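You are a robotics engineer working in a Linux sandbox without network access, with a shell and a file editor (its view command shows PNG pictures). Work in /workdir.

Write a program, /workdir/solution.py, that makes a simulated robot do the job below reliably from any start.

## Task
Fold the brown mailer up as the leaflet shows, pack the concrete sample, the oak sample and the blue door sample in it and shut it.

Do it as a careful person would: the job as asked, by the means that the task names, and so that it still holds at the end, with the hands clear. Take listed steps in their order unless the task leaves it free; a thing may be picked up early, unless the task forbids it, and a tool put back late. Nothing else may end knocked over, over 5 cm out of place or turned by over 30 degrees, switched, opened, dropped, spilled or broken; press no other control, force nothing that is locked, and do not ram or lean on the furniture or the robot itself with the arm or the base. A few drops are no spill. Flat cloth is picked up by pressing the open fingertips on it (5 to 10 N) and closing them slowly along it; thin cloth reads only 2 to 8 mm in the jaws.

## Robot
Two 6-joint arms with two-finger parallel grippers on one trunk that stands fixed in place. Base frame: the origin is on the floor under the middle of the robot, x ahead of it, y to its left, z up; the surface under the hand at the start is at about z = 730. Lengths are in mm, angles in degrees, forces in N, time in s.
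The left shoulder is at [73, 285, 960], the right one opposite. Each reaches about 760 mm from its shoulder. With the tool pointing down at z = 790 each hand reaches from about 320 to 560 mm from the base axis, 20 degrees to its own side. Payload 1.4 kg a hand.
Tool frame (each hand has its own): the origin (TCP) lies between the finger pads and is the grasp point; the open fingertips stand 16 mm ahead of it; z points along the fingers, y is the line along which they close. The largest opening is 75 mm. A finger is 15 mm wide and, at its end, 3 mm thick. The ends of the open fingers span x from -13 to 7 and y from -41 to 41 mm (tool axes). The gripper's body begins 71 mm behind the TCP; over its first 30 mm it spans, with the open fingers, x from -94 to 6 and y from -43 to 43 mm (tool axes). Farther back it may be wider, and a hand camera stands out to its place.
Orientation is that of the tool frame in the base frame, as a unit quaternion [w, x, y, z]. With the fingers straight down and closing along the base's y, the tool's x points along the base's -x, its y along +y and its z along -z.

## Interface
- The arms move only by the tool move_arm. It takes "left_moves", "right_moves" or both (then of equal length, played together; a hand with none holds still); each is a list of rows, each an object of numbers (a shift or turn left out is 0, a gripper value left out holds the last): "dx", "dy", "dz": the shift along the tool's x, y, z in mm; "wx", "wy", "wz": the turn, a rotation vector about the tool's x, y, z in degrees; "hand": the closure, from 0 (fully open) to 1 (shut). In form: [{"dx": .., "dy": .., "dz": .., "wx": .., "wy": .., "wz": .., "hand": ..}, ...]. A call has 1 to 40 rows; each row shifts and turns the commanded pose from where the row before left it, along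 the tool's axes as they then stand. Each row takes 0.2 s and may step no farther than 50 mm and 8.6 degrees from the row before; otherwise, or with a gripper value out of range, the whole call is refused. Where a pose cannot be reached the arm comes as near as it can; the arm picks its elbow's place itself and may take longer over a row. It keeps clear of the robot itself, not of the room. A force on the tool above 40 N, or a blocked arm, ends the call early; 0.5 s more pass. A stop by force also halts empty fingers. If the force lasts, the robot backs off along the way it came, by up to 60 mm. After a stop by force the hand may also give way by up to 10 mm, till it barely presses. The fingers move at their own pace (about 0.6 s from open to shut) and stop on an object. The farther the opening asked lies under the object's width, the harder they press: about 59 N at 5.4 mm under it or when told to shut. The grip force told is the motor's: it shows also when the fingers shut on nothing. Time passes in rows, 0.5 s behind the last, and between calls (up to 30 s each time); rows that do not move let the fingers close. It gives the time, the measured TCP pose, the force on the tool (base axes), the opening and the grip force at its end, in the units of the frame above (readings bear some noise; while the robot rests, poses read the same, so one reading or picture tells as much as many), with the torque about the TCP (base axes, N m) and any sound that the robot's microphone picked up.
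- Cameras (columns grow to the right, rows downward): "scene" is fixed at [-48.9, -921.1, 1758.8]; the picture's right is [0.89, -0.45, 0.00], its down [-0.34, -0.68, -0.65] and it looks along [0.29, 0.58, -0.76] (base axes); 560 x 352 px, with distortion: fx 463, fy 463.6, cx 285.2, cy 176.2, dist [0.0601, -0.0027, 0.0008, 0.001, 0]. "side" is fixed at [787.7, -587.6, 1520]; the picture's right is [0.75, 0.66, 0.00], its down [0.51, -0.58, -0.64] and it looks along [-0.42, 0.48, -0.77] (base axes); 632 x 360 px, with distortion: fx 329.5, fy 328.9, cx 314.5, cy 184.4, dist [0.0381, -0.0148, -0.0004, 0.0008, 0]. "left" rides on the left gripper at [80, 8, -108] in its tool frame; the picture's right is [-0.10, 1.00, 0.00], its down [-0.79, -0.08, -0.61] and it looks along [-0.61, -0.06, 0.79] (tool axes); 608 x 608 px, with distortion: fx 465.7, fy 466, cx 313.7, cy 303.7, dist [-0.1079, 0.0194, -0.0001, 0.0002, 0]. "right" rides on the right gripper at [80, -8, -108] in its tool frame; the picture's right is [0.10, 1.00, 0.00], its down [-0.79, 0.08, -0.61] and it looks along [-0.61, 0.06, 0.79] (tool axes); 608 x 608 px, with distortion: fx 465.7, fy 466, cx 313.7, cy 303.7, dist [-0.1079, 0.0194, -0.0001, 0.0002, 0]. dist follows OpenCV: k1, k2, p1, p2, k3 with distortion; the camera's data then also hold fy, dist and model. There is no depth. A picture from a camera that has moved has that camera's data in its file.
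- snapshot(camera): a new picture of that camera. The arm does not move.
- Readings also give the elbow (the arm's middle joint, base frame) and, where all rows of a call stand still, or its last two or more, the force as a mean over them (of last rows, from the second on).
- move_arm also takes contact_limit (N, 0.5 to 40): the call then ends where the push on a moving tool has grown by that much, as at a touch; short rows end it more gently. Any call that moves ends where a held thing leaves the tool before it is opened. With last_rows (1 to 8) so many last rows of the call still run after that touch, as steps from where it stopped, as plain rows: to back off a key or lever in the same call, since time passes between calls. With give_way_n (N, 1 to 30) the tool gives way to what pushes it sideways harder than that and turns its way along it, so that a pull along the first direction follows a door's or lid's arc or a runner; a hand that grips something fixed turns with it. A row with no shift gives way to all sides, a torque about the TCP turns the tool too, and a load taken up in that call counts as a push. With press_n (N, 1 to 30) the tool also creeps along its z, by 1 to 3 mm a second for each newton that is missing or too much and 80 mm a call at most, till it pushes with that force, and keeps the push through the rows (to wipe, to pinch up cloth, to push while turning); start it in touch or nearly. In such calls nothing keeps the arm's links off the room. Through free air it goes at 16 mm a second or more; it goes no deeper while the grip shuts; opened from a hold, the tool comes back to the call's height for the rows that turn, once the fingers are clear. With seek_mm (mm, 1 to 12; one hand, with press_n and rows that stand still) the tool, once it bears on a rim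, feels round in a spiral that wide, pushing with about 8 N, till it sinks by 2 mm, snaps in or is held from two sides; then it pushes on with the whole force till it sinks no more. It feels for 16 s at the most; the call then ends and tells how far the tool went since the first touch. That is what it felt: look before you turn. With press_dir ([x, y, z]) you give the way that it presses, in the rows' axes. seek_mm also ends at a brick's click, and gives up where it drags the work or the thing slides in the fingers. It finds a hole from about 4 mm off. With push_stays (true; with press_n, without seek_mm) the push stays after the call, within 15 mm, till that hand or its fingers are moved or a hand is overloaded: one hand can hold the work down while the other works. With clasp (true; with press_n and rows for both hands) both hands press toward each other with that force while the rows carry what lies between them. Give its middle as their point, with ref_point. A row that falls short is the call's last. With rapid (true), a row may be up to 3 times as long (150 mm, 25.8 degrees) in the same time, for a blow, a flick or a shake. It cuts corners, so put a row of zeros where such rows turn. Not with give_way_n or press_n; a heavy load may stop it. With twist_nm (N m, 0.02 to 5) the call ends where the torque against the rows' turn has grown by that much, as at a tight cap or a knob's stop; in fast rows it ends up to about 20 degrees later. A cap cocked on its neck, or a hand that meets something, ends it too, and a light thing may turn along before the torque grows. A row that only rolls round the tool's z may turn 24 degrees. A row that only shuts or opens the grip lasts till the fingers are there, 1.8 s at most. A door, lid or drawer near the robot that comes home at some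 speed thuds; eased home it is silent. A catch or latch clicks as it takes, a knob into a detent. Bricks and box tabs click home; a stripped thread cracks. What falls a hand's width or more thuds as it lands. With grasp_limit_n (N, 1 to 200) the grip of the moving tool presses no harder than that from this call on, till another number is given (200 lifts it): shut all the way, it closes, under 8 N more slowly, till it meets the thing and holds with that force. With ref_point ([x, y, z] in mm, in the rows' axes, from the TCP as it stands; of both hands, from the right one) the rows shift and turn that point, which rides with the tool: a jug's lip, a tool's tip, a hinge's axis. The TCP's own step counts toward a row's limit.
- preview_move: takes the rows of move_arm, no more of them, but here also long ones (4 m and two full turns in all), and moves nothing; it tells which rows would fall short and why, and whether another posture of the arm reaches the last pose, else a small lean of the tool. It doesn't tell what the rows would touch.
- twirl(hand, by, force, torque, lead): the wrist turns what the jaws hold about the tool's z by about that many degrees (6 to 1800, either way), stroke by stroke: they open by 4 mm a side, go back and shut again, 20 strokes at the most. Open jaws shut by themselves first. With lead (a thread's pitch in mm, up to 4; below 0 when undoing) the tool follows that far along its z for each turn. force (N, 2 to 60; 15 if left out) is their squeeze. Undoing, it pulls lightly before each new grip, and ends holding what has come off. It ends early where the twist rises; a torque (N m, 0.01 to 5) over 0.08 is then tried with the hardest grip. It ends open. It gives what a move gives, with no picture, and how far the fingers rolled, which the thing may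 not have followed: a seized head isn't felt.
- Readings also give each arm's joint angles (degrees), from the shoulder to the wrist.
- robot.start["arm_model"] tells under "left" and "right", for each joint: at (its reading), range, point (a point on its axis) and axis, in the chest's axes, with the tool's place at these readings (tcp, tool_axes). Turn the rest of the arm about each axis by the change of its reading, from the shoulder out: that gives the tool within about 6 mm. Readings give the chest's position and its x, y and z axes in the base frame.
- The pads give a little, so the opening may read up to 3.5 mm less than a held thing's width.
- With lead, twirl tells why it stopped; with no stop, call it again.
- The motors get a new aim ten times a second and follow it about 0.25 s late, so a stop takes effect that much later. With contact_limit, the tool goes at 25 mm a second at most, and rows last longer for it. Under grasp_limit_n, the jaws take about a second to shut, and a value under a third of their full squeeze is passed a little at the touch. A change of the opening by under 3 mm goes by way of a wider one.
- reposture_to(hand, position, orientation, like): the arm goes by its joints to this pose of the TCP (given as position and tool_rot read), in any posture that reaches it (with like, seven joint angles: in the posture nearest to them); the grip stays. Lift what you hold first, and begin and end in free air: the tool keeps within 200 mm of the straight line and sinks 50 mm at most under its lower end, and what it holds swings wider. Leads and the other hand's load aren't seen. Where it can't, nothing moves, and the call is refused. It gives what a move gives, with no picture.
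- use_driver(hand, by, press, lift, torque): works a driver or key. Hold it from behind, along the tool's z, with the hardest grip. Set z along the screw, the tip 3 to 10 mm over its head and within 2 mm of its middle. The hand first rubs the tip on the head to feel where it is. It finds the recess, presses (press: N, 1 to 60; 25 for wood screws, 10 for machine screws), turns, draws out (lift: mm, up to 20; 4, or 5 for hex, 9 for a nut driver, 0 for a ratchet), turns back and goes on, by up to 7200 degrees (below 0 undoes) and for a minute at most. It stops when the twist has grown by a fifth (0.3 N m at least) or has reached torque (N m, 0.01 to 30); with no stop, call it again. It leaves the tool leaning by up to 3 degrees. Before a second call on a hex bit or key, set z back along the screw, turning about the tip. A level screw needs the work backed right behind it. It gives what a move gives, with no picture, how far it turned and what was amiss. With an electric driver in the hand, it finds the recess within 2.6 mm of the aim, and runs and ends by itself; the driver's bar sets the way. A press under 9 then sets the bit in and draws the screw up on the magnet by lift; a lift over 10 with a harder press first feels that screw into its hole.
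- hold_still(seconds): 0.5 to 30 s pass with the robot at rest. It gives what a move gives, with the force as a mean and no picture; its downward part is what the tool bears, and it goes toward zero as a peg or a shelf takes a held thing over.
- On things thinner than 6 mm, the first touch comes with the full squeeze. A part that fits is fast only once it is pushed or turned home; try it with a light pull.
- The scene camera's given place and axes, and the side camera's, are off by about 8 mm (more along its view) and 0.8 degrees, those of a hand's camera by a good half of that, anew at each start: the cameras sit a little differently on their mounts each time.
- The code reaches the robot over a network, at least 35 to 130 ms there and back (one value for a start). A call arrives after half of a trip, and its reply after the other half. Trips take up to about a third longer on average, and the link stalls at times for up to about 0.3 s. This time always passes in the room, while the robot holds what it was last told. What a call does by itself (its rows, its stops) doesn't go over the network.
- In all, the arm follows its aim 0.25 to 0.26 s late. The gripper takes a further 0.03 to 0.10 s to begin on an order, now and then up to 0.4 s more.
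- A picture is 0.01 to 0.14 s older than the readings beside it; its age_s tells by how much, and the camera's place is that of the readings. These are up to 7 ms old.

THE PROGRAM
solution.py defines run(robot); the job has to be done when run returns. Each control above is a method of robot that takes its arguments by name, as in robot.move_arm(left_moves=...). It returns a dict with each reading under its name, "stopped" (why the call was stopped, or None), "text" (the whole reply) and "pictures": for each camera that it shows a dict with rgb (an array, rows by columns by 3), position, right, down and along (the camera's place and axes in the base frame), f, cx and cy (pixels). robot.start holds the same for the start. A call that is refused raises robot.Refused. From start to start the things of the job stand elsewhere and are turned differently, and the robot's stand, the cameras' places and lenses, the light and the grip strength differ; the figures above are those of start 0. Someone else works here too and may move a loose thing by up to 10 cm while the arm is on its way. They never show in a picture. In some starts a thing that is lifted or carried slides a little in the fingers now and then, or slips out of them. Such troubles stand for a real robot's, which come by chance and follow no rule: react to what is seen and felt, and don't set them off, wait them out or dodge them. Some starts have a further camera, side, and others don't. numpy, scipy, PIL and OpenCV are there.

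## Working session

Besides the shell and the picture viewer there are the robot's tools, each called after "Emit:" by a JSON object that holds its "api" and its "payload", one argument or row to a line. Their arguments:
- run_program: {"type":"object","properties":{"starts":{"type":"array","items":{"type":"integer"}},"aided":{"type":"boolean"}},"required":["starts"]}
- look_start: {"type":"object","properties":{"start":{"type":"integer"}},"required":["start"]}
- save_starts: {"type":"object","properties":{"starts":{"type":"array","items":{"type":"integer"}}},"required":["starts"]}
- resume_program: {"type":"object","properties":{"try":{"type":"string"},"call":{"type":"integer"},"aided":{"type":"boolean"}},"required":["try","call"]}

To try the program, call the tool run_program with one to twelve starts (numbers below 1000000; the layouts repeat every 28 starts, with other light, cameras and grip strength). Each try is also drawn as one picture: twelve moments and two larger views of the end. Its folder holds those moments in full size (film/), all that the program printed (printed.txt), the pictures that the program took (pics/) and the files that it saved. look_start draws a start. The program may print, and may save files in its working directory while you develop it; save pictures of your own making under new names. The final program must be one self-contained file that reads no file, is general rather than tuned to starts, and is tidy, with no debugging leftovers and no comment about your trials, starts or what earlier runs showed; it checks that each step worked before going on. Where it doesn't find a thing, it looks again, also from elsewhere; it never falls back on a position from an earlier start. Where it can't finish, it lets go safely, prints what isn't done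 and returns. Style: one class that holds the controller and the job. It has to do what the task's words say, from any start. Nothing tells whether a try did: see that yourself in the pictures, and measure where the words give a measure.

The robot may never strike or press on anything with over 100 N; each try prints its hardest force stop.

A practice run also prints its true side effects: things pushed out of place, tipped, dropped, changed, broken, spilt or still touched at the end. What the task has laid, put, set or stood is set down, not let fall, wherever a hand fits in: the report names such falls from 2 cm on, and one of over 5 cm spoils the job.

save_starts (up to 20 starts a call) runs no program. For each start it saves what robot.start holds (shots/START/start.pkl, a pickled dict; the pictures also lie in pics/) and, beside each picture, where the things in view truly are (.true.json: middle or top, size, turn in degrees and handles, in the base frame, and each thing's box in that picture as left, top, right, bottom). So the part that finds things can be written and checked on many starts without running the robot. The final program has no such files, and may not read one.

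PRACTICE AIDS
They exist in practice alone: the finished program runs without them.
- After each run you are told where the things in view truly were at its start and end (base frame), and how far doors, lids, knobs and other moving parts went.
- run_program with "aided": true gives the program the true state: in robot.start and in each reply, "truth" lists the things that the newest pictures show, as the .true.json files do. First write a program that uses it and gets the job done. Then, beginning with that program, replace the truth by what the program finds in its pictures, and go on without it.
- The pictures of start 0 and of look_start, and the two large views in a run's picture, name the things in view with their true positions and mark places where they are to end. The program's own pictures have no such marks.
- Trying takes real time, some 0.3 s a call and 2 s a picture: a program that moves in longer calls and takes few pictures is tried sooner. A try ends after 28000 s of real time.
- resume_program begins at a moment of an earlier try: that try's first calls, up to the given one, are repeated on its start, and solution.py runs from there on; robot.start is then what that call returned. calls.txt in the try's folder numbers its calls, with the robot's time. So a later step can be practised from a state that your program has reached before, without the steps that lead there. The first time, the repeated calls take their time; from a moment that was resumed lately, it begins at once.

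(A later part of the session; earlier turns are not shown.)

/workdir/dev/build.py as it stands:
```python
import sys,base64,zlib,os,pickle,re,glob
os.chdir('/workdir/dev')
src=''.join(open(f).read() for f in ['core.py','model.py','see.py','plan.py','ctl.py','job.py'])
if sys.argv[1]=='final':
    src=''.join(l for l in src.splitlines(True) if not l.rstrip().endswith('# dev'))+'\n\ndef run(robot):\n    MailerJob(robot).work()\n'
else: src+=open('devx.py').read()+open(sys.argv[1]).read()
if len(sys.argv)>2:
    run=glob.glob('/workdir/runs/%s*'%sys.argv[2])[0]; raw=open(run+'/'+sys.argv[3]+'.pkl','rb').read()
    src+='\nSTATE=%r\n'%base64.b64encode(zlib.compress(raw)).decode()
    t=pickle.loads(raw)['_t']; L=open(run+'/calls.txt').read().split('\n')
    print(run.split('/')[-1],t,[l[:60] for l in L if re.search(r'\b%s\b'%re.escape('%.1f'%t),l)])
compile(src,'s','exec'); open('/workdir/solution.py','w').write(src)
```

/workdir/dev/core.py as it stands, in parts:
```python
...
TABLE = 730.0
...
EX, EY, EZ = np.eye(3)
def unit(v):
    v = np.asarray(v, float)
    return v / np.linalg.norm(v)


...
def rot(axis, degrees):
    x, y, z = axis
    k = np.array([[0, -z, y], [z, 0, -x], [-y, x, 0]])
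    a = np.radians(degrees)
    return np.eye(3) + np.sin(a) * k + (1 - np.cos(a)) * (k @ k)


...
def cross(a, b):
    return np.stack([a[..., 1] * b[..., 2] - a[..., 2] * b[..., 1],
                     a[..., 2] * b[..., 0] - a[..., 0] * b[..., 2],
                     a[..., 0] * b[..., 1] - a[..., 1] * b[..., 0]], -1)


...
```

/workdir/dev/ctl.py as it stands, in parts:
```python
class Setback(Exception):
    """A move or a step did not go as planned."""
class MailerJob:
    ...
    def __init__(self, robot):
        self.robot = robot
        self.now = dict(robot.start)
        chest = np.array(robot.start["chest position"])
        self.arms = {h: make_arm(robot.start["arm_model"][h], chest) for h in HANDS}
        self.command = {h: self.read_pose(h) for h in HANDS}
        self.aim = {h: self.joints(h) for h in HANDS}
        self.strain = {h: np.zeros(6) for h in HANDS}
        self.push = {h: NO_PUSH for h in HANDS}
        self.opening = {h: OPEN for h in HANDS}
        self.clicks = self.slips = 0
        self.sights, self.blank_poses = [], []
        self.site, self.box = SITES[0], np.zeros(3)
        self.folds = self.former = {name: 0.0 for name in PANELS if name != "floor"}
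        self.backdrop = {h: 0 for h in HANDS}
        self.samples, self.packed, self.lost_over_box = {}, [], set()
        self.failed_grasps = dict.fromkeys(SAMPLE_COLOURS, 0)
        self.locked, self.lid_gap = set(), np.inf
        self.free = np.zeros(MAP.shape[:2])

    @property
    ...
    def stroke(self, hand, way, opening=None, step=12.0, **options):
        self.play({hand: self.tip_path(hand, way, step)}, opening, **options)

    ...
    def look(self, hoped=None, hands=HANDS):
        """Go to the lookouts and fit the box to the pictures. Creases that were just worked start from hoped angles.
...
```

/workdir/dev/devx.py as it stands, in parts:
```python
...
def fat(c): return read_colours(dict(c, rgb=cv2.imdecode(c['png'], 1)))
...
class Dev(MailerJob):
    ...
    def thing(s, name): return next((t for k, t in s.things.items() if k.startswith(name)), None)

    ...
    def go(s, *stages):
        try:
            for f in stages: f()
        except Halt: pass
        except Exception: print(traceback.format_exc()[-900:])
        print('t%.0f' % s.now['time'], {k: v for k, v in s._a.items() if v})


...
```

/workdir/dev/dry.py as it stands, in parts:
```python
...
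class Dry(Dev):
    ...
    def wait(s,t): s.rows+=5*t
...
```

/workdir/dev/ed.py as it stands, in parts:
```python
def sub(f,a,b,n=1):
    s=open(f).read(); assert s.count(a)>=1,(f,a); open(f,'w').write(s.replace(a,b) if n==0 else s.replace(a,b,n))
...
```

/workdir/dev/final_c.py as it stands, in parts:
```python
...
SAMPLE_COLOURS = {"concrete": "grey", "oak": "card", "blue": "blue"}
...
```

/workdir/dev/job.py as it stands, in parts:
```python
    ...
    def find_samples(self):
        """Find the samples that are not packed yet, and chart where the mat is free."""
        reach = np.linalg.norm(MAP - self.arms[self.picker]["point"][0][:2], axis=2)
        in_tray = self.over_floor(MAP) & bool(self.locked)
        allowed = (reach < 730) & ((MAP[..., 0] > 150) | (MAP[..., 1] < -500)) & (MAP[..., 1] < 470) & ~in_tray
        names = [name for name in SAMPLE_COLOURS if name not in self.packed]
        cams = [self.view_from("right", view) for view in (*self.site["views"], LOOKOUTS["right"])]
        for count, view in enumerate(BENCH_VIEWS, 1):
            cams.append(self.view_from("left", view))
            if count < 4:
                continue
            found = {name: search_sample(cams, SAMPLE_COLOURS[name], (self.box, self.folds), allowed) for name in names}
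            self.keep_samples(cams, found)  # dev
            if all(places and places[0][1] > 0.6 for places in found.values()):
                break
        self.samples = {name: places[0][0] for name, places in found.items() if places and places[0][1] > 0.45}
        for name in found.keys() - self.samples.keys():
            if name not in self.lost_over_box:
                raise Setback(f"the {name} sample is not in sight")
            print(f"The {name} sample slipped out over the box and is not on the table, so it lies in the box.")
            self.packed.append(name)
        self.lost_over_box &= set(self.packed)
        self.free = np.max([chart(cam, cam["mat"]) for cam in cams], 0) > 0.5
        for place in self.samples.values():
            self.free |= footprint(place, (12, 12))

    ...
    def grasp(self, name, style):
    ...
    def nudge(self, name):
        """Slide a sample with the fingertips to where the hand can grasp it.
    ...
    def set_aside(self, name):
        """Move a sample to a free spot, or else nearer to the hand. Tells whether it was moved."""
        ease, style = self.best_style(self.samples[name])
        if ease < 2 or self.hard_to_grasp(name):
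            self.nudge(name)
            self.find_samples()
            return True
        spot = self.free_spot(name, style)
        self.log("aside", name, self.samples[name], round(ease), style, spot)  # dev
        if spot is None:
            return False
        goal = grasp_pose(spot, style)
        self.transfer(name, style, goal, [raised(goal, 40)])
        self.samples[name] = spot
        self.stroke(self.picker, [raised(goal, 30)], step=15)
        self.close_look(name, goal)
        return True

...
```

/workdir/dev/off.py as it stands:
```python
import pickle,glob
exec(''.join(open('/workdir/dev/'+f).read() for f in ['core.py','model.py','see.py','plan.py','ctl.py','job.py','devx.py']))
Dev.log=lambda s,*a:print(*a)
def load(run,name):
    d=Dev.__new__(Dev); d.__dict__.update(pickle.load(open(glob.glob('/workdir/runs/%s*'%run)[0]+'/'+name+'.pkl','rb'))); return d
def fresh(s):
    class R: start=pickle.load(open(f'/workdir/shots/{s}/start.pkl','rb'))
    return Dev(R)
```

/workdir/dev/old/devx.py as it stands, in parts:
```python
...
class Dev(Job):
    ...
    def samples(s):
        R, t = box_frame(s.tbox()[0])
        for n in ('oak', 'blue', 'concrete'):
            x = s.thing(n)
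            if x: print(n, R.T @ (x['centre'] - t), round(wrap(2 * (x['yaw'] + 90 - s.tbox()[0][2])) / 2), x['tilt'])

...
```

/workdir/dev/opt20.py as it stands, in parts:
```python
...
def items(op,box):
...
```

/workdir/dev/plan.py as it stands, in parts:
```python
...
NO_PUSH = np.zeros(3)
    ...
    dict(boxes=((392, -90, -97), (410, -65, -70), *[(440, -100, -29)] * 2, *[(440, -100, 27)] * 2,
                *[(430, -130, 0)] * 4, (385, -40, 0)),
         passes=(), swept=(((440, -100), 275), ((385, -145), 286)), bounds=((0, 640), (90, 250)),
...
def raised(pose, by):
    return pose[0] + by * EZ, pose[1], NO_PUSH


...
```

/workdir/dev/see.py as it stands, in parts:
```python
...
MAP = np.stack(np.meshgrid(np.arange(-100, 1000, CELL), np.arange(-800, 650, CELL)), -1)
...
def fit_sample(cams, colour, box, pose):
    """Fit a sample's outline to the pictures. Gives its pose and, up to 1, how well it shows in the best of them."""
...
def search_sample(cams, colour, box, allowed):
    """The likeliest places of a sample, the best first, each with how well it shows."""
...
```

```bash
cd /workdir/dev; sed -n '/def survey/,/def round_base/p' job.py
```

```text
    def survey(self):
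        """Find the samples, and choose a site where only they and the blank lie."""
        for self.site, _ in product(SITES, range(3)):
            self.find_samples()
            outlines = np.split(cells(placed(OUTLINES, self.box, self.folds)), OUTLINE_ENDS)
            outlines += [cells(sample_corners(place)[:4]) for place in self.samples.values()]
            others = ~self.free & (grow(paint(MAP.shape[:2], outlines), 4) == 0)
            centre, radius = self.site["swept"][0]
            needed = (np.linalg.norm(MAP - centre, axis=2) < radius - 25) & (MAP - centre > (-110, -50)).all(2)
            self.log("survey", (needed & others).sum())  # dev
            if (needed & others).sum() < 30:
                return
            self.look()
        raise Setback("other things stand where both hands could fold the mailer")

    def clutter(self, name, place, grown):
        """How many of the map's cells round a place for a sample are taken by other things."""
        taken = ~self.free & ~footprint(self.samples[name], (20, 20))
        for other in self.samples.keys() - {name}:
            taken |= footprint(self.samples[other], (0, 0))
        return int(taken[footprint(place, grown)].sum())

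    def hard_to_grasp(self, name):
        return self.failed_grasps[name] > 1 or self.clutter(name, self.samples[name], (-20, 12)) > 2

    def grasp_ease(self, pose, packing=False):
        """The least ease on the way to a grasp.

        The hand must also stay clear of what stands beyond the samples and, for packing, of the open box."""
        way = pose, raised(pose, 50), backed(pose, 55), backed(pose, 90)
        swept = np.vstack([hand_balls(*knot[:2]) for knot in way])
        x, y, z, radius = swept.T
        room = (np.max([380 - x, max(pose[0][1] + 85, 280) - y, z - 955], 0) - radius).min()
        if packing or self.locked:
            room = min(room, gaps(swept, balls(placed(COVER, self.station("packing"), OPEN_BOX), 0)).min())
        return min(room, *(self.ease(self.picker, knot) for knot in way))

    def best_style(self, place, tilts=(0, -9, 9)):
        """The way to grasp a sample that leaves the arm the most ease, and that ease."""
        best = (-np.inf, None)
        for tilt, lean, end in product(tilts, (PACKING_LEAN, 14, 0, 42), (0, 180)):
            best = max(best, (self.grasp_ease(grasp_pose(place, (end, lean, tilt))), (end, lean, tilt)))
            if best[0] > 8:
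                break
        return best

    def packing_style(self, place):
        styles = (0, PACKING_LEAN, 0), (180, PACKING_LEAN, 0)
        return max((self.grasp_ease(grasp_pose(place, style), packing=True), style) for style in styles)

    def free_spot(self, name, style):
        """A free place beside the work from which a sample can go into the box.

        For one that lies in the blank's way, a place to grasp it anew at will do, or any place beside the work."""
        def first_fit(spots, margins, style, packable=True):
            return next((spot for spot in spots if self.clutter(name, spot, margins) < 3
                         and self.grasp_ease(grasp_pose(spot, style)) > 3
                         and (not packable or self.packing_style(spot)[0] > 6)), None)

        site, base = self.site, self.arms[self.picker]["point"][0]
        urgent = room_to_work(self.samples[name], site) < -6 and not self.locked
        xs, ys, roomy = site["parking"]
        spots = [np.array([x, y, np.degrees(np.arctan2(y - base[1], x - base[0])) - style[0]])
                 for x in xs for y in ys]
        beside = [spot for spot in spots if room_to_work(spot, site) > 4]
        beside.sort(key=lambda spot: room_to_work(spot, site) + 0.2 * spot[0] + 60 * (spot[0] not in roomy))
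        spot = first_fit(beside, (12, 26), style)
        if spot is None and (urgent or self.locked):
            spot = first_fit(beside, (4, 18), style)
        if spot is None and urgent and first_fit(beside, (6, 20), (style[0], PACKING_LEAN, 0)) is not None:
            spots.sort(key=lambda spot: np.linalg.norm(spot[:2] - site["handy"]))
            spot = first_fit(spots, (12, 26), style)
        return first_fit(beside, (4, 18), style, False) if spot is None and urgent else spot

    def close_look(self, name, pose):
        """Measure a sample from just behind the pose that grasps it."""
        self.fly(self.picker, backed(pose, 90), 69.0)
        cam, before = self.view(self.picker), self.samples[name]
        self.samples[name], shows = fit_sample([cam], SAMPLE_COLOURS[name], (self.box, self.folds), before)
        self.log_sample(name, shows, cam)  # dev
        if shows < 0.45 or np.linalg.norm((self.samples[name] - before)[:2]) > 25:
            raise Setback(f"the {name} sample is not where it was")

    def holds_sample(self):
        return self.opening[self.picker] == SHUT and 40 < self.now[self.picker + "_grip_width"] < 54

    def set_sample_down(self, pose):
        self.stroke(self.picker, [raised(pose, 12)], step=20, carrying=True)
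        self.stroke(self.picker, [pose, (*pose[:2], -2 * EZ)], step=5, carrying=True)
        if not self.holds_sample():
            raise Setback("the sample slipped out")
        if self.height_over(self.picker, pose) > (25 if self.lost_over_box else 9):
            raise Setback("the sample rests on something")
        self.stroke(self.picker, [pose] * 2, 52.0)

    def empty_hand(self):
        """Lower a sample that is still held till it rests on something, and open the fingers round it."""
        if self.holds_sample():
            here = self.tip_pose(self.picker)
            lowest = raised(here, TABLE + 5 - here[0][2])
            with suppress(Setback):
                self.stroke(self.picker, [lowest], step=6, carrying=True, contact_limit=20)
            with suppress(Setback):
                self.stroke(self.picker, [self.tip_pose(self.picker)] * 2, 54.0)

    def grasp(self, name, style):
        self.failed_grasps[name] += 1
        self.close_look(name, grasp_pose(self.samples[name], style))
        pose = grasp_pose(self.samples[name], style)
        self.stroke(self.picker, [raised(pose, 24)], step=25)
        self.stroke(self.picker, [pose], step=8, grasp_limit_n=200)
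        self.stroke(self.picker, [pose], SHUT)
        if not self.holds_sample():
            raise Setback(f"the fingers missed the {name} sample")
        self.failed_grasps[name] = 0
        return pose

    def round_base(self, start, end):
```

```bash
cd /workdir/dev; sed -n '/^SAMPLE/,/^$/p' see.py; sed -n '/^def sample_corners/,$p' see.py; sed -n '/^def read_colours/,/^def /p' see.py; sed -n '/def keep_samples/,/def log_sample/p' devx.py; ls ../runs/088_start104/*.pkl | grep samples
```

```text
def read_colours(cam):
    """Add to a picture how much each pixel looks like the green mat, like card, like grey and like blue."""
    rgb = cv2.GaussianBlur(cam["rgb"].astype(np.float32), (0, 0), 0.7)
    level = np.log(rgb + 8)
    red, blue = level[..., 0] - level[..., 1], level[..., 2] - level[..., 1]
    green = (red < -0.06) & (blue < -0.05) & (rgb[..., 1] > 35)
    usual = [np.median(v[green]) for v in (red, blue, rgb[..., 1])] if green.sum() > 2000 else (-0.11, -0.24, 90)
    red, blue, light = red - usual[0], blue - usual[1], rgb[..., 1] / usual[2]
    mat = ramp(red + 0.6 * blue, 0.15, 0.10) * ramp(blue, 0.16, 0.10)
    card, deep = ramp(red - blue, 0.17, 0.25) * (1 - mat), ramp(blue - red, 0.24, 0.34)
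    return dict(cam, mat=mat, card=card, blue=deep, grey=(1 - mat) * (1 - card) * (1 - deep) * ramp(light, 0.5, 0.7),
                redness=rgb[..., 0] - 0.75 * rgb[..., 1])


def paint(shape, polygons):
    def keep_samples(s, cams, found):
        s.log('SAMPLES', *['| %s %s %s' % (n, s.soff(n, f[0][0]) if f else '', ' '.join('%.2f' % x[1] for x in f)) for n, f in found.items()])
        pickle.dump(dict(cams=[slim(c) for c in cams], box=s.box, folds=s.folds, things=s.things), open('samples%04d.pkl' % s.now['time'], 'wb'))

    def log_sample(s, name, shows, cam): s.log('close', name, s.samples[name], s.soff(name, s.samples[name]), '%.2f' % shows)
../runs/088_start104/samples0066.pkl
../runs/088_start104/samples0087.pkl
../runs/088_start104/samples0106.pkl
../runs/088_start104/samples0138.pkl
../runs/088_start104/samples1015.pkl
../runs/088_start104/samples1102.pkl
../runs/088_start104/samples1106.pkl
../runs/088_start104/samples1111.pkl
../runs/088_start104/samples1172.pkl
../runs/088_start104/samples1176.pkl
../runs/088_start104/samples1180.pkl
../runs/088_start104/samples1221.pkl
../runs/088_start104/samples1225.pkl
../runs/088_start104/samples1230.pkl
../runs/088_start104/samples1322.pkl
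../runs/088_start104/samples1326.pkl
../runs/088_start104/samples1331.pkl
../runs/088_start104/samples1423.pkl
../runs/088_start104/samples1426.pkl
../runs/088_start104/samples1431.pkl
../runs/088_start104/samples1523.pkl
../runs/088_start104/samples1526.pkl
../runs/088_start104/samples1531.pkl
../runs/088_start104/samples1622.pkl
../runs/088_start104/samples1625.pkl
../runs/088_start104/samples1630.pkl
```

```bash
cd /workdir/dev; grep -n "sample\|SAMPLE" see.py model.py core.py | head -20; sed -n '/^def chart/,/^def search_blank/p' see.py; sed -n '/^# ---- the samples\|^# Samples\|^SAMPLE_COLOURS/,$p' see.py | head -90; cat > c.py <<'EOF'
exec(open('off.py').read())
D=pickle.load(open('../runs/088_start104/samples1111.pkl','rb'))
ims=[fat(c)['rgb'] for c in D['cams']]
ims=[cv2.resize(i,(380,380)) for i in ims]
cv2.imwrite('/tmp/a.png',np.vstack([np.hstack(ims[:5]),np.hstack(ims[5:])])[...,::-1])
print(D['things']['oak sample'])
EOF
python c.py
```

```text
see.py:35:def sample_mask(cam, pose, grown=(0, 0)):
see.py:36:    corners = project(cam, sample_corners(pose, grown)).astype(np.float32)
see.py:239:def sample_layers(cam, colour, box):
see.py:240:    """How much each pixel speaks for a sample of a colour, and how much it looks like what lies round one."""
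see.py:246:def fit_sample(cams, colour, box, pose):
see.py:247:    """Fit a sample's outline to the pictures. Gives its pose and, up to 1, how well it shows in the best of them."""
see.py:248:    layers = [sample_layers(cam, colour, box) for cam in cams]
see.py:249:    pose = climb(lambda x: sum(total(own, sample_mask(cam, x)) for cam, (own, _) in zip(cams, layers)),
see.py:253:        ring = sample_mask(cam, pose, (12, 12)) - sample_mask(cam, pose, (4, 4))
see.py:254:        whole = (np.abs(project(cam, sample_corners(pose)) / own.shape[::-1] - 0.5) < 0.5).all()
see.py:255:        shows.append(whole * max(cv2.mean(own, sample_mask(cam, pose))[0], 0) * cv2.mean(ground, ring)[0])
see.py:259:def search_sample(cams, colour, box, allowed):
see.py:260:    """The likeliest places of a sample, the best first, each with how well it shows."""
see.py:261:    charts = [[chart(cam, layer, TABLE + 14) for layer in sample_layers(cam, colour, box)] for cam in cams]
see.py:264:        inside = stencil([SAMPLE[:4]], heading, 16)
see.py:272:        found.append(fit_sample(cams, colour, box, [*MAP[row, column], headings[np.argmax(scores, 0)[row, column]]]))
model.py:112:SAMPLE = np.array([[x, y, z] for z in (16, 0) for x, y in ((37.5, 24), (-37.5, 24), (-37.5, -24), (37.5, -24))])
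model.py:113:SAMPLE_COLOURS = {"concrete": "grey", "oak": "card", "blue": "blue"}
model.py:116:def sample_corners(pose, grown=(0, 0)):
model.py:118:    return (SAMPLE + np.sign(SAMPLE) * [*grown, 0]) @ turn.T + shift
def chart(cam, layer, z=TABLE):
    """A layer of a picture, laid on the map."""
    pixels = project(cam, np.dstack([MAP, np.full(MAP.shape[:2], z)])).astype(np.float32)
    return cv2.remap(layer.astype(np.float32), pixels[..., 0], pixels[..., 1], cv2.INTER_LINEAR)


def stencil(polygons, heading, radius):
    turn = rot(EZ, heading)[:2, :2]
    return paint((2 * radius + 1,) * 2, [polygon[:, :2] @ turn.T / CELL + radius for polygon in polygons])


def match(layer, mask):
    return cv2.filter2D(layer, -1, mask / np.float32(mask.sum()), borderType=cv2.BORDER_CONSTANT)


def search_blank(cams, headings, bias):
{'name': 'oak sample', 'centre': [117.0, -682.0, 746.0], 'size': [48.0, 75.0, 16.0], 'yaw': 14.0, 'tilt': 20, 'foot_top_z': [730.0, 761.0]}
```

View /tmp/a.png

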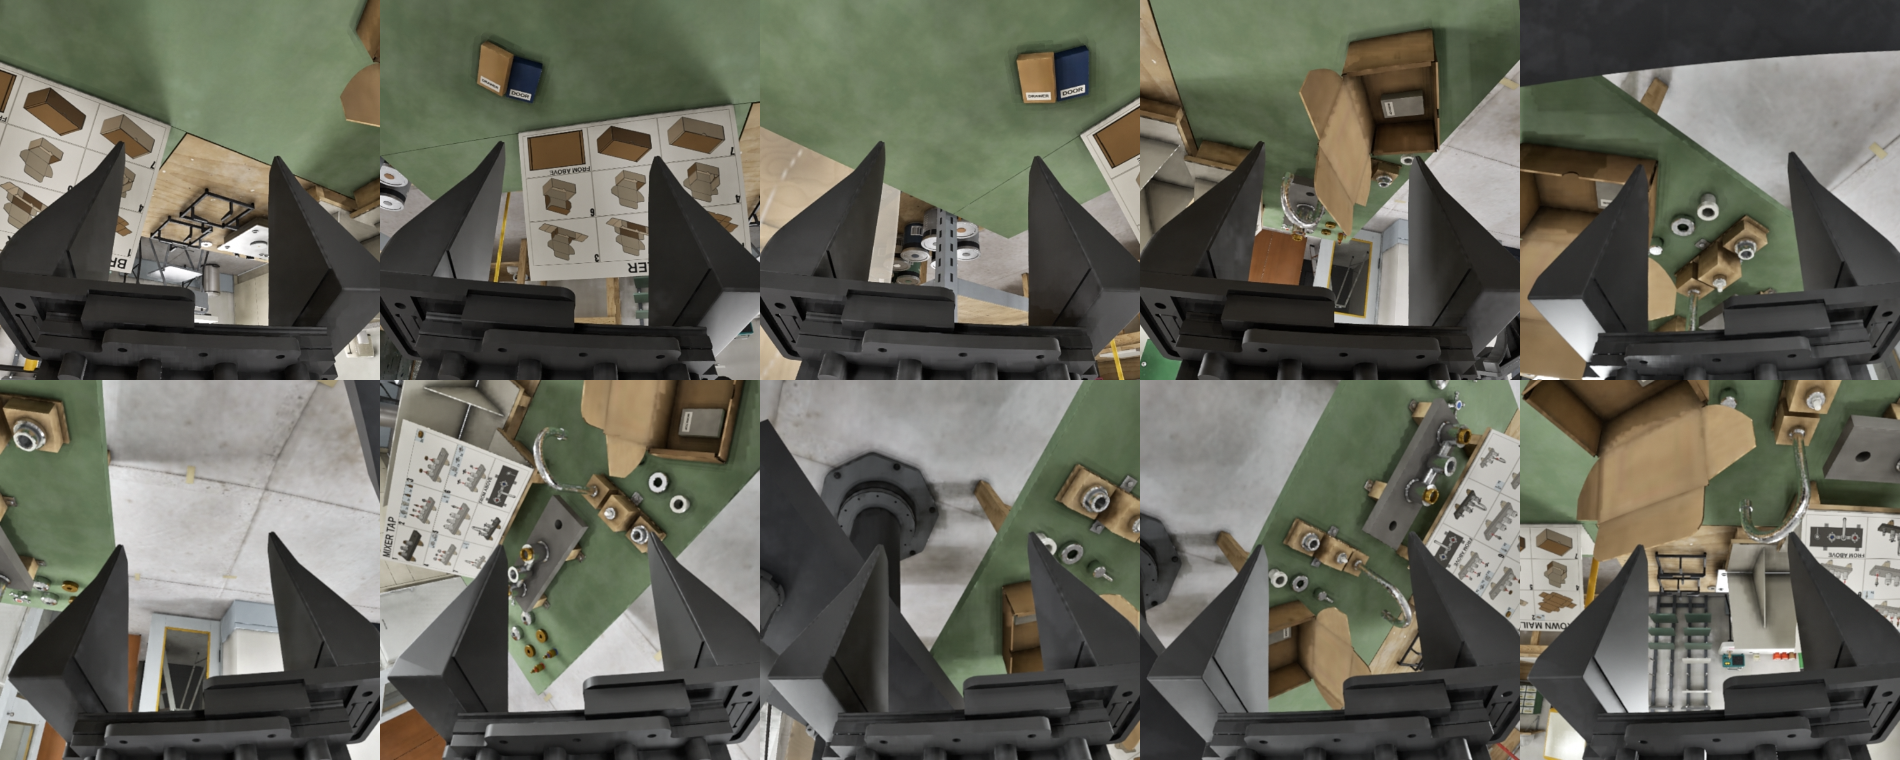

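```bash
cd /workdir/dev; sed -n '236,$p' see.py; ls -d ../runs/0[78]*/samples*.pkl | wc -l; grep -h "SAMPLES" ../runs/08*/log.txt | awk '{$1="";print}' | grep -o "oak [^|]*" | awk '{print $3, $4}' | sort | awk '{a[int($1*10)]++; b[int($4*10)]++; c[int($2*20)]++} END{for(k in a) print "best",k/10,a[k]; for(k in c) print "second",k/20,c[k]}' | sort
```

```text
    return wrong / max(total(cam["card"] + cam["mat"], mask), 500)


def sample_layers(cam, colour, box):
    """How much each pixel speaks for a sample of a colour, and how much it looks like what lies round one."""
    ground = np.maximum(cam["mat"], cam["card"] * grow(box_mask(cam, placed(OUTLINES, *box)), 2))
    others = sum(cam[other] for other in ("card", "blue") if other != colour)
    return np.clip(np.maximum(cam[colour], 0.4 * cam["grey"]) * (1 - ground) - ground - others, -1, 1), ground


def fit_sample(cams, colour, box, pose):
    """Fit a sample's outline to the pictures. Gives its pose and, up to 1, how well it shows in the best of them."""
    layers = [sample_layers(cam, colour, box) for cam in cams]
    pose = climb(lambda x: sum(total(own, sample_mask(cam, x)) for cam, (own, _) in zip(cams, layers)),
                 pose, np.array([1, 1, 1.5]), (8, 4, 2, 1, 0.5))[0]
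    shows = []
    for cam, (own, ground) in zip(cams, layers):
        ring = sample_mask(cam, pose, (12, 12)) - sample_mask(cam, pose, (4, 4))
        whole = (np.abs(project(cam, sample_corners(pose)) / own.shape[::-1] - 0.5) < 0.5).all()
        shows.append(whole * max(cv2.mean(own, sample_mask(cam, pose))[0], 0) * cv2.mean(ground, ring)[0])
    return pose, max(shows)


def search_sample(cams, colour, box, allowed):
    """The likeliest places of a sample, the best first, each with how well it shows."""
    charts = [[chart(cam, layer, TABLE + 14) for layer in sample_layers(cam, colour, box)] for cam in cams]
    headings, scores = np.arange(0, 180, 15), []
    for heading in headings:
        inside = stencil([SAMPLE[:4]], heading, 16)
        ring = grow(inside, 5) - grow(inside, 2)
        scores.append(sum((np.maximum(match(own, inside), 0) * match(ground, ring)) ** 2 for own, ground in charts))
    best, found = np.max(scores, 0) * allowed, []
    for _ in range(3):
        row, column = np.unravel_index(best.argmax(), best.shape)
        if best[row, column] < 0.04:
            break
        found.append(fit_sample(cams, colour, box, [*MAP[row, column], headings[np.argmax(scores, 0)[row, column]]]))
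        best[np.linalg.norm(MAP - MAP[row, column], axis=2) < 50] = 0
    return sorted(found, key=lambda place: -place[1])


304
best 0.4 12
best 0.5 3
best 0.6 11
best 0.7 22
best 0.8 134
best 0.9 3
second 0.25 10
second 0.3 20
second 0.35 5
second 0.4 16
second 0.45 63
second 0.5 65
second 0.55 5
second 0.6 1
```

```bash
cd /workdir/dev; cat > c.py <<'EOF'
exec(open('off.py').read())
import os
for r in sorted(glob.glob('../runs/08*')):
    first={}; out=[]
    for m in 'sighted cleared flat front walls ears peeled left right packed bent'.split():
        try: t=pickle.load(open(r+'/'+m+'.pkl','rb'))['things']
        except Exception as e: continue
        for k,v in t.items():
            if 'mailer' in k or 'sample' in k: continue
            c=np.array(v.get('centre',v.get('top',0)),float)
            if k in first and np.linalg.norm(c-first[k])>1.5: out.append((m,k,(c-first[k]).tolist()))
            first[k]=c
    if out: print(r[8:],out)
EOF
python c.py; grep -E "aside|nudge|CROWD|close " ../runs/088_start163/log.txt | cut -c1-200
```

```text
085_start20 [('left', 'spout bush', [11.0, -6.0, 0.0]), ('left', 'spout trim ring', [2.0, 1.0, 0.0])]
085_start48 [('left', 'spout bush', [4.0, -2.0, 0.0])]
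085_start76 [('left', 'spout bush', [7.0, -5.0, 0.0])]
086_start160 [('left', 'spout bush', [3.0, -2.0, 0.0]), ('packed', 'leaflet', [5.0, -3.0, 0.0])]
086_start188 [('left', 'spout bush', [4.0, -20.0, -2.0])]
087_start188 [('left', 'spout bush', [3.0, -15.0, -2.0])]
088_start163 [('left', 'swivel spout', [2.0, 4.0, 0.0]), ('right', 'swivel spout', [-2.0, -4.0, 0.0]), ('packed', 'swivel spout', [2.0, 4.0, 0.0])]
66 aside blue [394.  81. 102.] 42 (180, 14, 0) [ 360.   210.  -196.7]
70 close blue [397.   81.5 102.8] 1,0/1 0.87
77    set_aside>transfer l(-373 130 45) e(-0 -1 -1) F(-1 -1 0) w47  
82    clear_one>set_aside l(-373 129 35) e(-0 -2 -1) F(0 1 -2) w52  
83    set_aside>close_look>fly l(-387 113 93) e(-0 -2 -1) F(1 2 -1) w69  
83 close blue [ 359.5  209.5 -197.4] -0,-0/-0 0.83
83 aside concrete [250.5 101.5  60. ] 15 (180, 28, 0) [ 456.   220.  -191.4]
87 close concrete [251.5 102.5  60. ] 0,0/-1 0.89
96    set_aside>transfer l(-342 220 45) e(-1 -2 -1) F(-2 -2 -0) w47  
100    clear_one>set_aside l(-341 221 35) e(0 -1 -1) F(0 0 -2) w52  
101    set_aside>close_look>fly l(-365 188 85) e(1 -0 -1) F(1 3 -0) w69  
101 close concrete [ 453.5  220.  -190.7] -0,0/0 0.58
101 aside oak [548. 176.  69.] 13 (0, 28, 0) [552.  190.  -12.6]
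104 close oak [550.  174.5  67.5] 0,-0/0 0.86
112    set_aside>transfer l(-274 295 45) e(-1 -1 -1) F(2 1 -1) w47  
116    clear_one>set_aside l(-273 296 36) e(0 -0 -0) F(1 -1 -1) w52  
117    set_aside>close_look>fly l(-298 264 85) e(1 1 -1) F(2 2 -1) w69  
117 close oak [550.5 191.  -12.6] -0,1/0 0.86
815 close concrete [455.  220.  169.5] 1,0/0 0.54
837 close oak [549.5 191.  168. ] -2,1/1 0.85
871 close blue [358.  211.  162.8] -2,1/-0 0.79
```

```bash
cd /workdir/runs; awk '/STEP roll the left/{p=1} p' 088_start163/log.txt | cut -c1-150 | head -22; grep -h -A12 "STEP roll the left" 08[2678]_start1[35-6]*/log.txt | grep LOOK | grep -o "\[[^]]*\] off" | awk '{print $2}' | sort -n | tr '\n' ' '
```

```text
724 STEP roll the left side wall
726    hold_box>straddle>fly r(-57 -99 103) e(0 1 0) F(-0 1 1) w40  
728    hold_box>straddle r(10 -100 22) e(-0 -1 0) F(-2 1 2) w40  
730    hold_box>brace r(10 -100 21) e(-0 -1 -0) F(-1 0 0) w12  
731    hold_box>brace r(5 -99 17) e(-5 0 -3) F(-4 -1 18) w9  
731 LOOK 22 [ 437.6 -125.4    1.4] off [-1.7 -1.5 -0.4] n [0.4] front=85-0 Lfe=85-13 Rbe=90-2 back=86+1 Li=15+3 lid=-6-3 tuck=10+5
734    roll_side>slip_under>fly l(0 269 49) e(0 1 1) F(0 -1 1) w0  
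735    roll_side>slip_under l(-0 266 12) e(-0 -0 0) F(-0 0 1) w0  
737    roll_side>slip_under l(-0 240 4) e(-0 0 -0) F(2 1 -1) w0  
738    roll_side>steer>glide l(-1 237 23) e(-0 1 -1) F(2 -0 -1) w0 Lo=5 Lt=2 Li=17 
741    roll_side>steer>glide l(3 214 75) e(-1 1 -2) F(2 -0 -2) w0 tilt1 Rt=83 Lo=18 Lt=8 Li=27 
744    roll_side>steer>glide l(10 164 114) e(2 -2 4) F(2 0 0) w0 Lo=46 Lt=9 Li=29 
746    roll_side>steer>glide l(11 123 116) e(1 -3 4) F(1 1 2) w0 Lfe=86 Lo=69 Lt=8 Li=26 
747    roll_side>steer>glide l(13 100 107) e(0 -1 2) F(-1 2 2) w6 Lfe=89 Lo=87 Lt=6 Li=23 
749    roll_side>steer>glide l(13 96 92) e(-2 -2 -1) F(-2 2 4) w32 Lfe=90 Lo=90 Lt=13 Li=34 Lbe=90 
750    roll_side>steer>glide l(13 91 76) e(-2 3 -5) F(-3 2 3) w41 Lt=42 Li=38 
751    roll_side>steer>glide l(15 91 57) e(-1 10 -6) F(-0 0 2) w46 Lt=82 Li=35 
752    roll_side>steer>glide l(16 85 49) e(1 5 -0) F(-1 1 3) w45 Lt=94 Li=32 
754    roll_side>steer>glide l(17 83 41) e(5 -2 5) F(-2 2 3) w40 Lfe=91 Lt=96 Li=42 
755    roll_side>steer>glide l(17 85 31) e(5 -6 4) F(-1 4 4) w33 Lt=97 Li=56 
756    roll_side>lock l(16 92 30) e(6 -8 4) F(0 -1 0) w33 Lfe=90 Lo=89 Li=59 
757    roll_side>lock l(14 98 31) e(4 -2 5) F(0 0 1) w9 Lo=90 Lt=69 Li=111 
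420. 421.1 421.3 424.6 431.1 431.6 432.3 432.6 432.7 432.9 433.2 434.3 435.9 436.8 437.1 437.1 437.6 438.1 438.5 438.7 438.9 439.3 439.5 440. 440.7 441.1 442. 
```

```bash
cd /workdir/dev && cat > c.py <<'EOF'
from ed import *
sub('plan.py','*[(430, -130, 0)] * 4, (385','*[(430, -130, 0)] * 3, (430, -146, 0), (385')
sub('see.py','''def search_sample(cams, colour, box, allowed):
    """The likeliest places of a sample, the best first, each with how well it shows."""''','''def search_sample(cams, colour, box, trust):
    """The likeliest places of a sample, the best first, each with how well it shows, weighed by a map of trust."""''')
sub('see.py','''np.max(scores, 0) * allowed, []
    for _ in range(3):''','''np.max(scores, 0) * trust ** 2, []
    for _ in range(5):''')
sub('see.py','''        found.append(fit_sample(cams, colour, box, [*MAP[row, column], headings[np.argmax(scores, 0)[row, column]]]))
''','''        place, shows = fit_sample(cams, colour, box, [*MAP[row, column], headings[np.argmax(scores, 0)[row, column]]])
        found.append((place, shows * trust[row, column]))
''')
sub('job.py','''        names = [name for name in SAMPLE_COLOURS if name not in self.packed]
''','''        trust = allowed * np.where(self.occupied, 0.65, 1.0)
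        names, last = [name for name in SAMPLE_COLOURS if name not in self.packed], self.samples
''')
sub('job.py','(self.box, self.folds), allowed) for name','(self.box, self.folds), trust) for name')
sub('job.py','''        self.samples = {name: places[0][0] for name, places in found.items() if places and places[0][1] > 0.45}
        for name in found.keys() - self.samples.keys():
            if name not in self.lost_over_box:
                raise Setback(f"the {name} sample is not in sight")
            print(f"The {name} sample slipped out over the box and is not on the table, so it lies in the box.")
            self.packed.append(name)
''','''        seen = {name: places[0][0] for name, places in found.items() if places and places[0][1] > 0.45}
        for name in found.keys() - seen.keys():
            if name in self.lost_over_box:
                print(f"The {name} sample slipped out over the box and is not on the table, so it lies in the box.")
                self.packed.append(name)
            elif name not in last or all(np.linalg.norm((place - last[name])[:2]) > 70 for place in seen.values()):
                raise Setback(f"the {name} sample is not in sight")
            else:
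                print(f"Another sample has come to lie on the {name} one.")
        self.samples = {name: seen.get(name, last.get(name)) for name in names if name not in self.packed}
''')
sub('job.py','''            if (needed & others).sum() < 30:
                return
''','''            if (needed & others).sum() < 30:
                self.occupied = others
                return
''')
sub('job.py','''            self.nudge(name)
            self.find_samples()''','''            self.nudge(name)
            self.look()
            self.find_samples()''')
sub('ctl.py','''        self.free = np.zeros(MAP.shape[:2])
''','''        self.free = self.occupied = np.zeros(MAP.shape[:2], bool)
''')
EOF
python c.py; cat x.py; sed -n '60,$p' devx.py
```

```text
def run(robot):
    d = Dev(robot); d.go(d.work)
                         backdrop={h: np.packbits(v) if np.ndim(v) else 0 for h, v in s.backdrop.items()}), open('look%02d.pkl' % s.nlook, 'wb'))

    def compare(s, agree, hoped):
        e = {k: s.folds[k] - v for k, v in s.tf.items()}
        s.log('LOOK', s.nlook, s.box, 'off', s.boxoff(), 'n', agree, ' '.join('%s=%.0f%+.0f' % (ABBR(k), s.tf[k], v) for k, v in e.items() if abs(v) > 3 or k in hoped))
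        if s.cheat:
            s.folds = s.former = {**s.folds, **s.tf}
            if abs(s.boxoff()).max() > 8: s.box = s.tbox(); s.log('CHEAT box')

    def soff(s, name, p):
        t = s.thing(name)
        return '' if not t else '%.0f,%.0f/%.0f' % (*(p[:2] - np.array(t['centre'][:2])), wrap(2 * (p[2] - t['yaw'] - 90)) / 2)

    def keep_samples(s, cams, found):
        s.log('SAMPLES', *['| %s %s %s' % (n, s.soff(n, f[0][0]) if f else '', ' '.join('%.2f' % x[1] for x in f)) for n, f in found.items()])
        pickle.dump(dict(cams=[slim(c) for c in cams], box=s.box, folds=s.folds, things=s.things), open('samples%04d.pkl' % s.now['time'], 'wb'))

    def log_sample(s, name, shows, cam): s.log('close', name, s.samples[name], s.soff(name, s.samples[name]), '%.2f' % shows)

    def keep_inside(s):
        c = s.view(s.picker); pickle.dump(dict(cams=[slim(c)], box=s.box, folds=s.folds, things=s.things), open('inside%04d.pkl' % s.now['time'], 'wb'))
        s.log('inside', s.inside())

    def inside(s):
        if s.tbox() is None: return ''
        R, t = box_frame(s.tbox())
        return ' '.join('%s%s/%.0f/%d' % (n[:3], R.T @ (x['centre'] - t), wrap(2 * (x['yaw'] + 90 - s.tbox()[2])) / 2, x['tilt']) for n in SAMPLE_COLOURS for x in [s.thing(n)] if x)

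    def mark(s, name):
        s.wait(.5); d = {k: v for k, v in s.__dict__.items() if k not in ('robot', 'now', 'stop', 'cheat')}; d['_t'] = s.now['time']
        pickle.dump(d, open(name + '.pkl', 'wb')); s.log('MARK', name, s._a)
        if name == s.stop: raise Halt

    def go(s, *stages):
        try:
            for f in stages: f()
        except Halt: pass
        except Exception: print(traceback.format_exc()[-900:])
        print('t%.0f' % s.now['time'], {k: v for k, v in s._a.items() if v})


def resume(robot):
    import base64, zlib
    d = Dev.__new__(Dev); d.__dict__.update(pickle.loads(zlib.decompress(base64.b64decode(STATE)))); d.robot = robot; d.now = dict(robot.start)
    return d
```

```bash
cd /workdir/dev && cat > x_drop.py <<'EOF'


class Drop(Dev):
    dropped = False
    def put_in(s, name, style):
        if s.dropped: return super().put_in(name, style)
        s.dropped = True
        rng = np.random.default_rng(int(s.now['time'] * 10))
        pose = s.grasp(name, style)
        low = min((n for n in s.samples if n != name), key=lambda n: np.linalg.norm((s.samples[n] - s.samples[name])[:2]))
        to = unit(np.r_[(s.samples[name] - s.samples[low])[:2], 0]); off = to * rng.choice([5, 20, 32, 45]) + cross(EZ, to) * rng.uniform(-20, 20)
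        over = np.r_[s.samples[low][:2], TABLE + 46] + off, rot(EZ, rng.uniform(-15, 15)) @ pose[1], NO_PUSH
        s.stroke(s.picker, [raised(pose, 40), over], step=25)
        s.stroke(s.picker, [over] * 3, 58.0); s.wait(1)
        print('DROP on', low, off, s.thing(name), s.thing(low)['centre'])
        raise Setback('dropped')


def run(robot):
    d = Drop(robot); d.go(d.work)
EOF
python build.py x_drop.py; cat > c.py <<'EOF'
exec(open('off.py').read())
D=pickle.load(open('../runs/088_start104/samples1111.pkl','rb'))
cams=[fat(c) for c in D['cams']]; import time; t=time.time()
print(search_sample(cams,'card',(D['box'],D['folds']),np.ones(MAP.shape[:2])),time.time()-t)
EOF
python c.py; python dry.py 23 | tail -2
```

```text
[(array([ 120., -685.,  102.]), np.float64(0.6594002827588429)), (array([493., 176., 135.]), np.float64(0.5036863305077879)), (array([ 831., -236.,   45.]), np.float64(0.34391863232136705)), (array([540. , 130. , 132.8]), np.float64(0.2932188550670757)), (array([573.,  97., 138.]), np.float64(0.24304562059023851))] 1.1647872924804688
aside blue [396.  81. -78.] 42 (0, 14, 0) [360. 210. -17.] aside concrete [251. 102.  61.] 17 (180, 28, 0) [ 456.  210. -193.] aside oak [550. 175.  67.] 16 (0, 28, 0) [552. 190. -13.] s13/13 s17/17 The mailer is folded, packed and shut.
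785 s sim 8 s cpu
```

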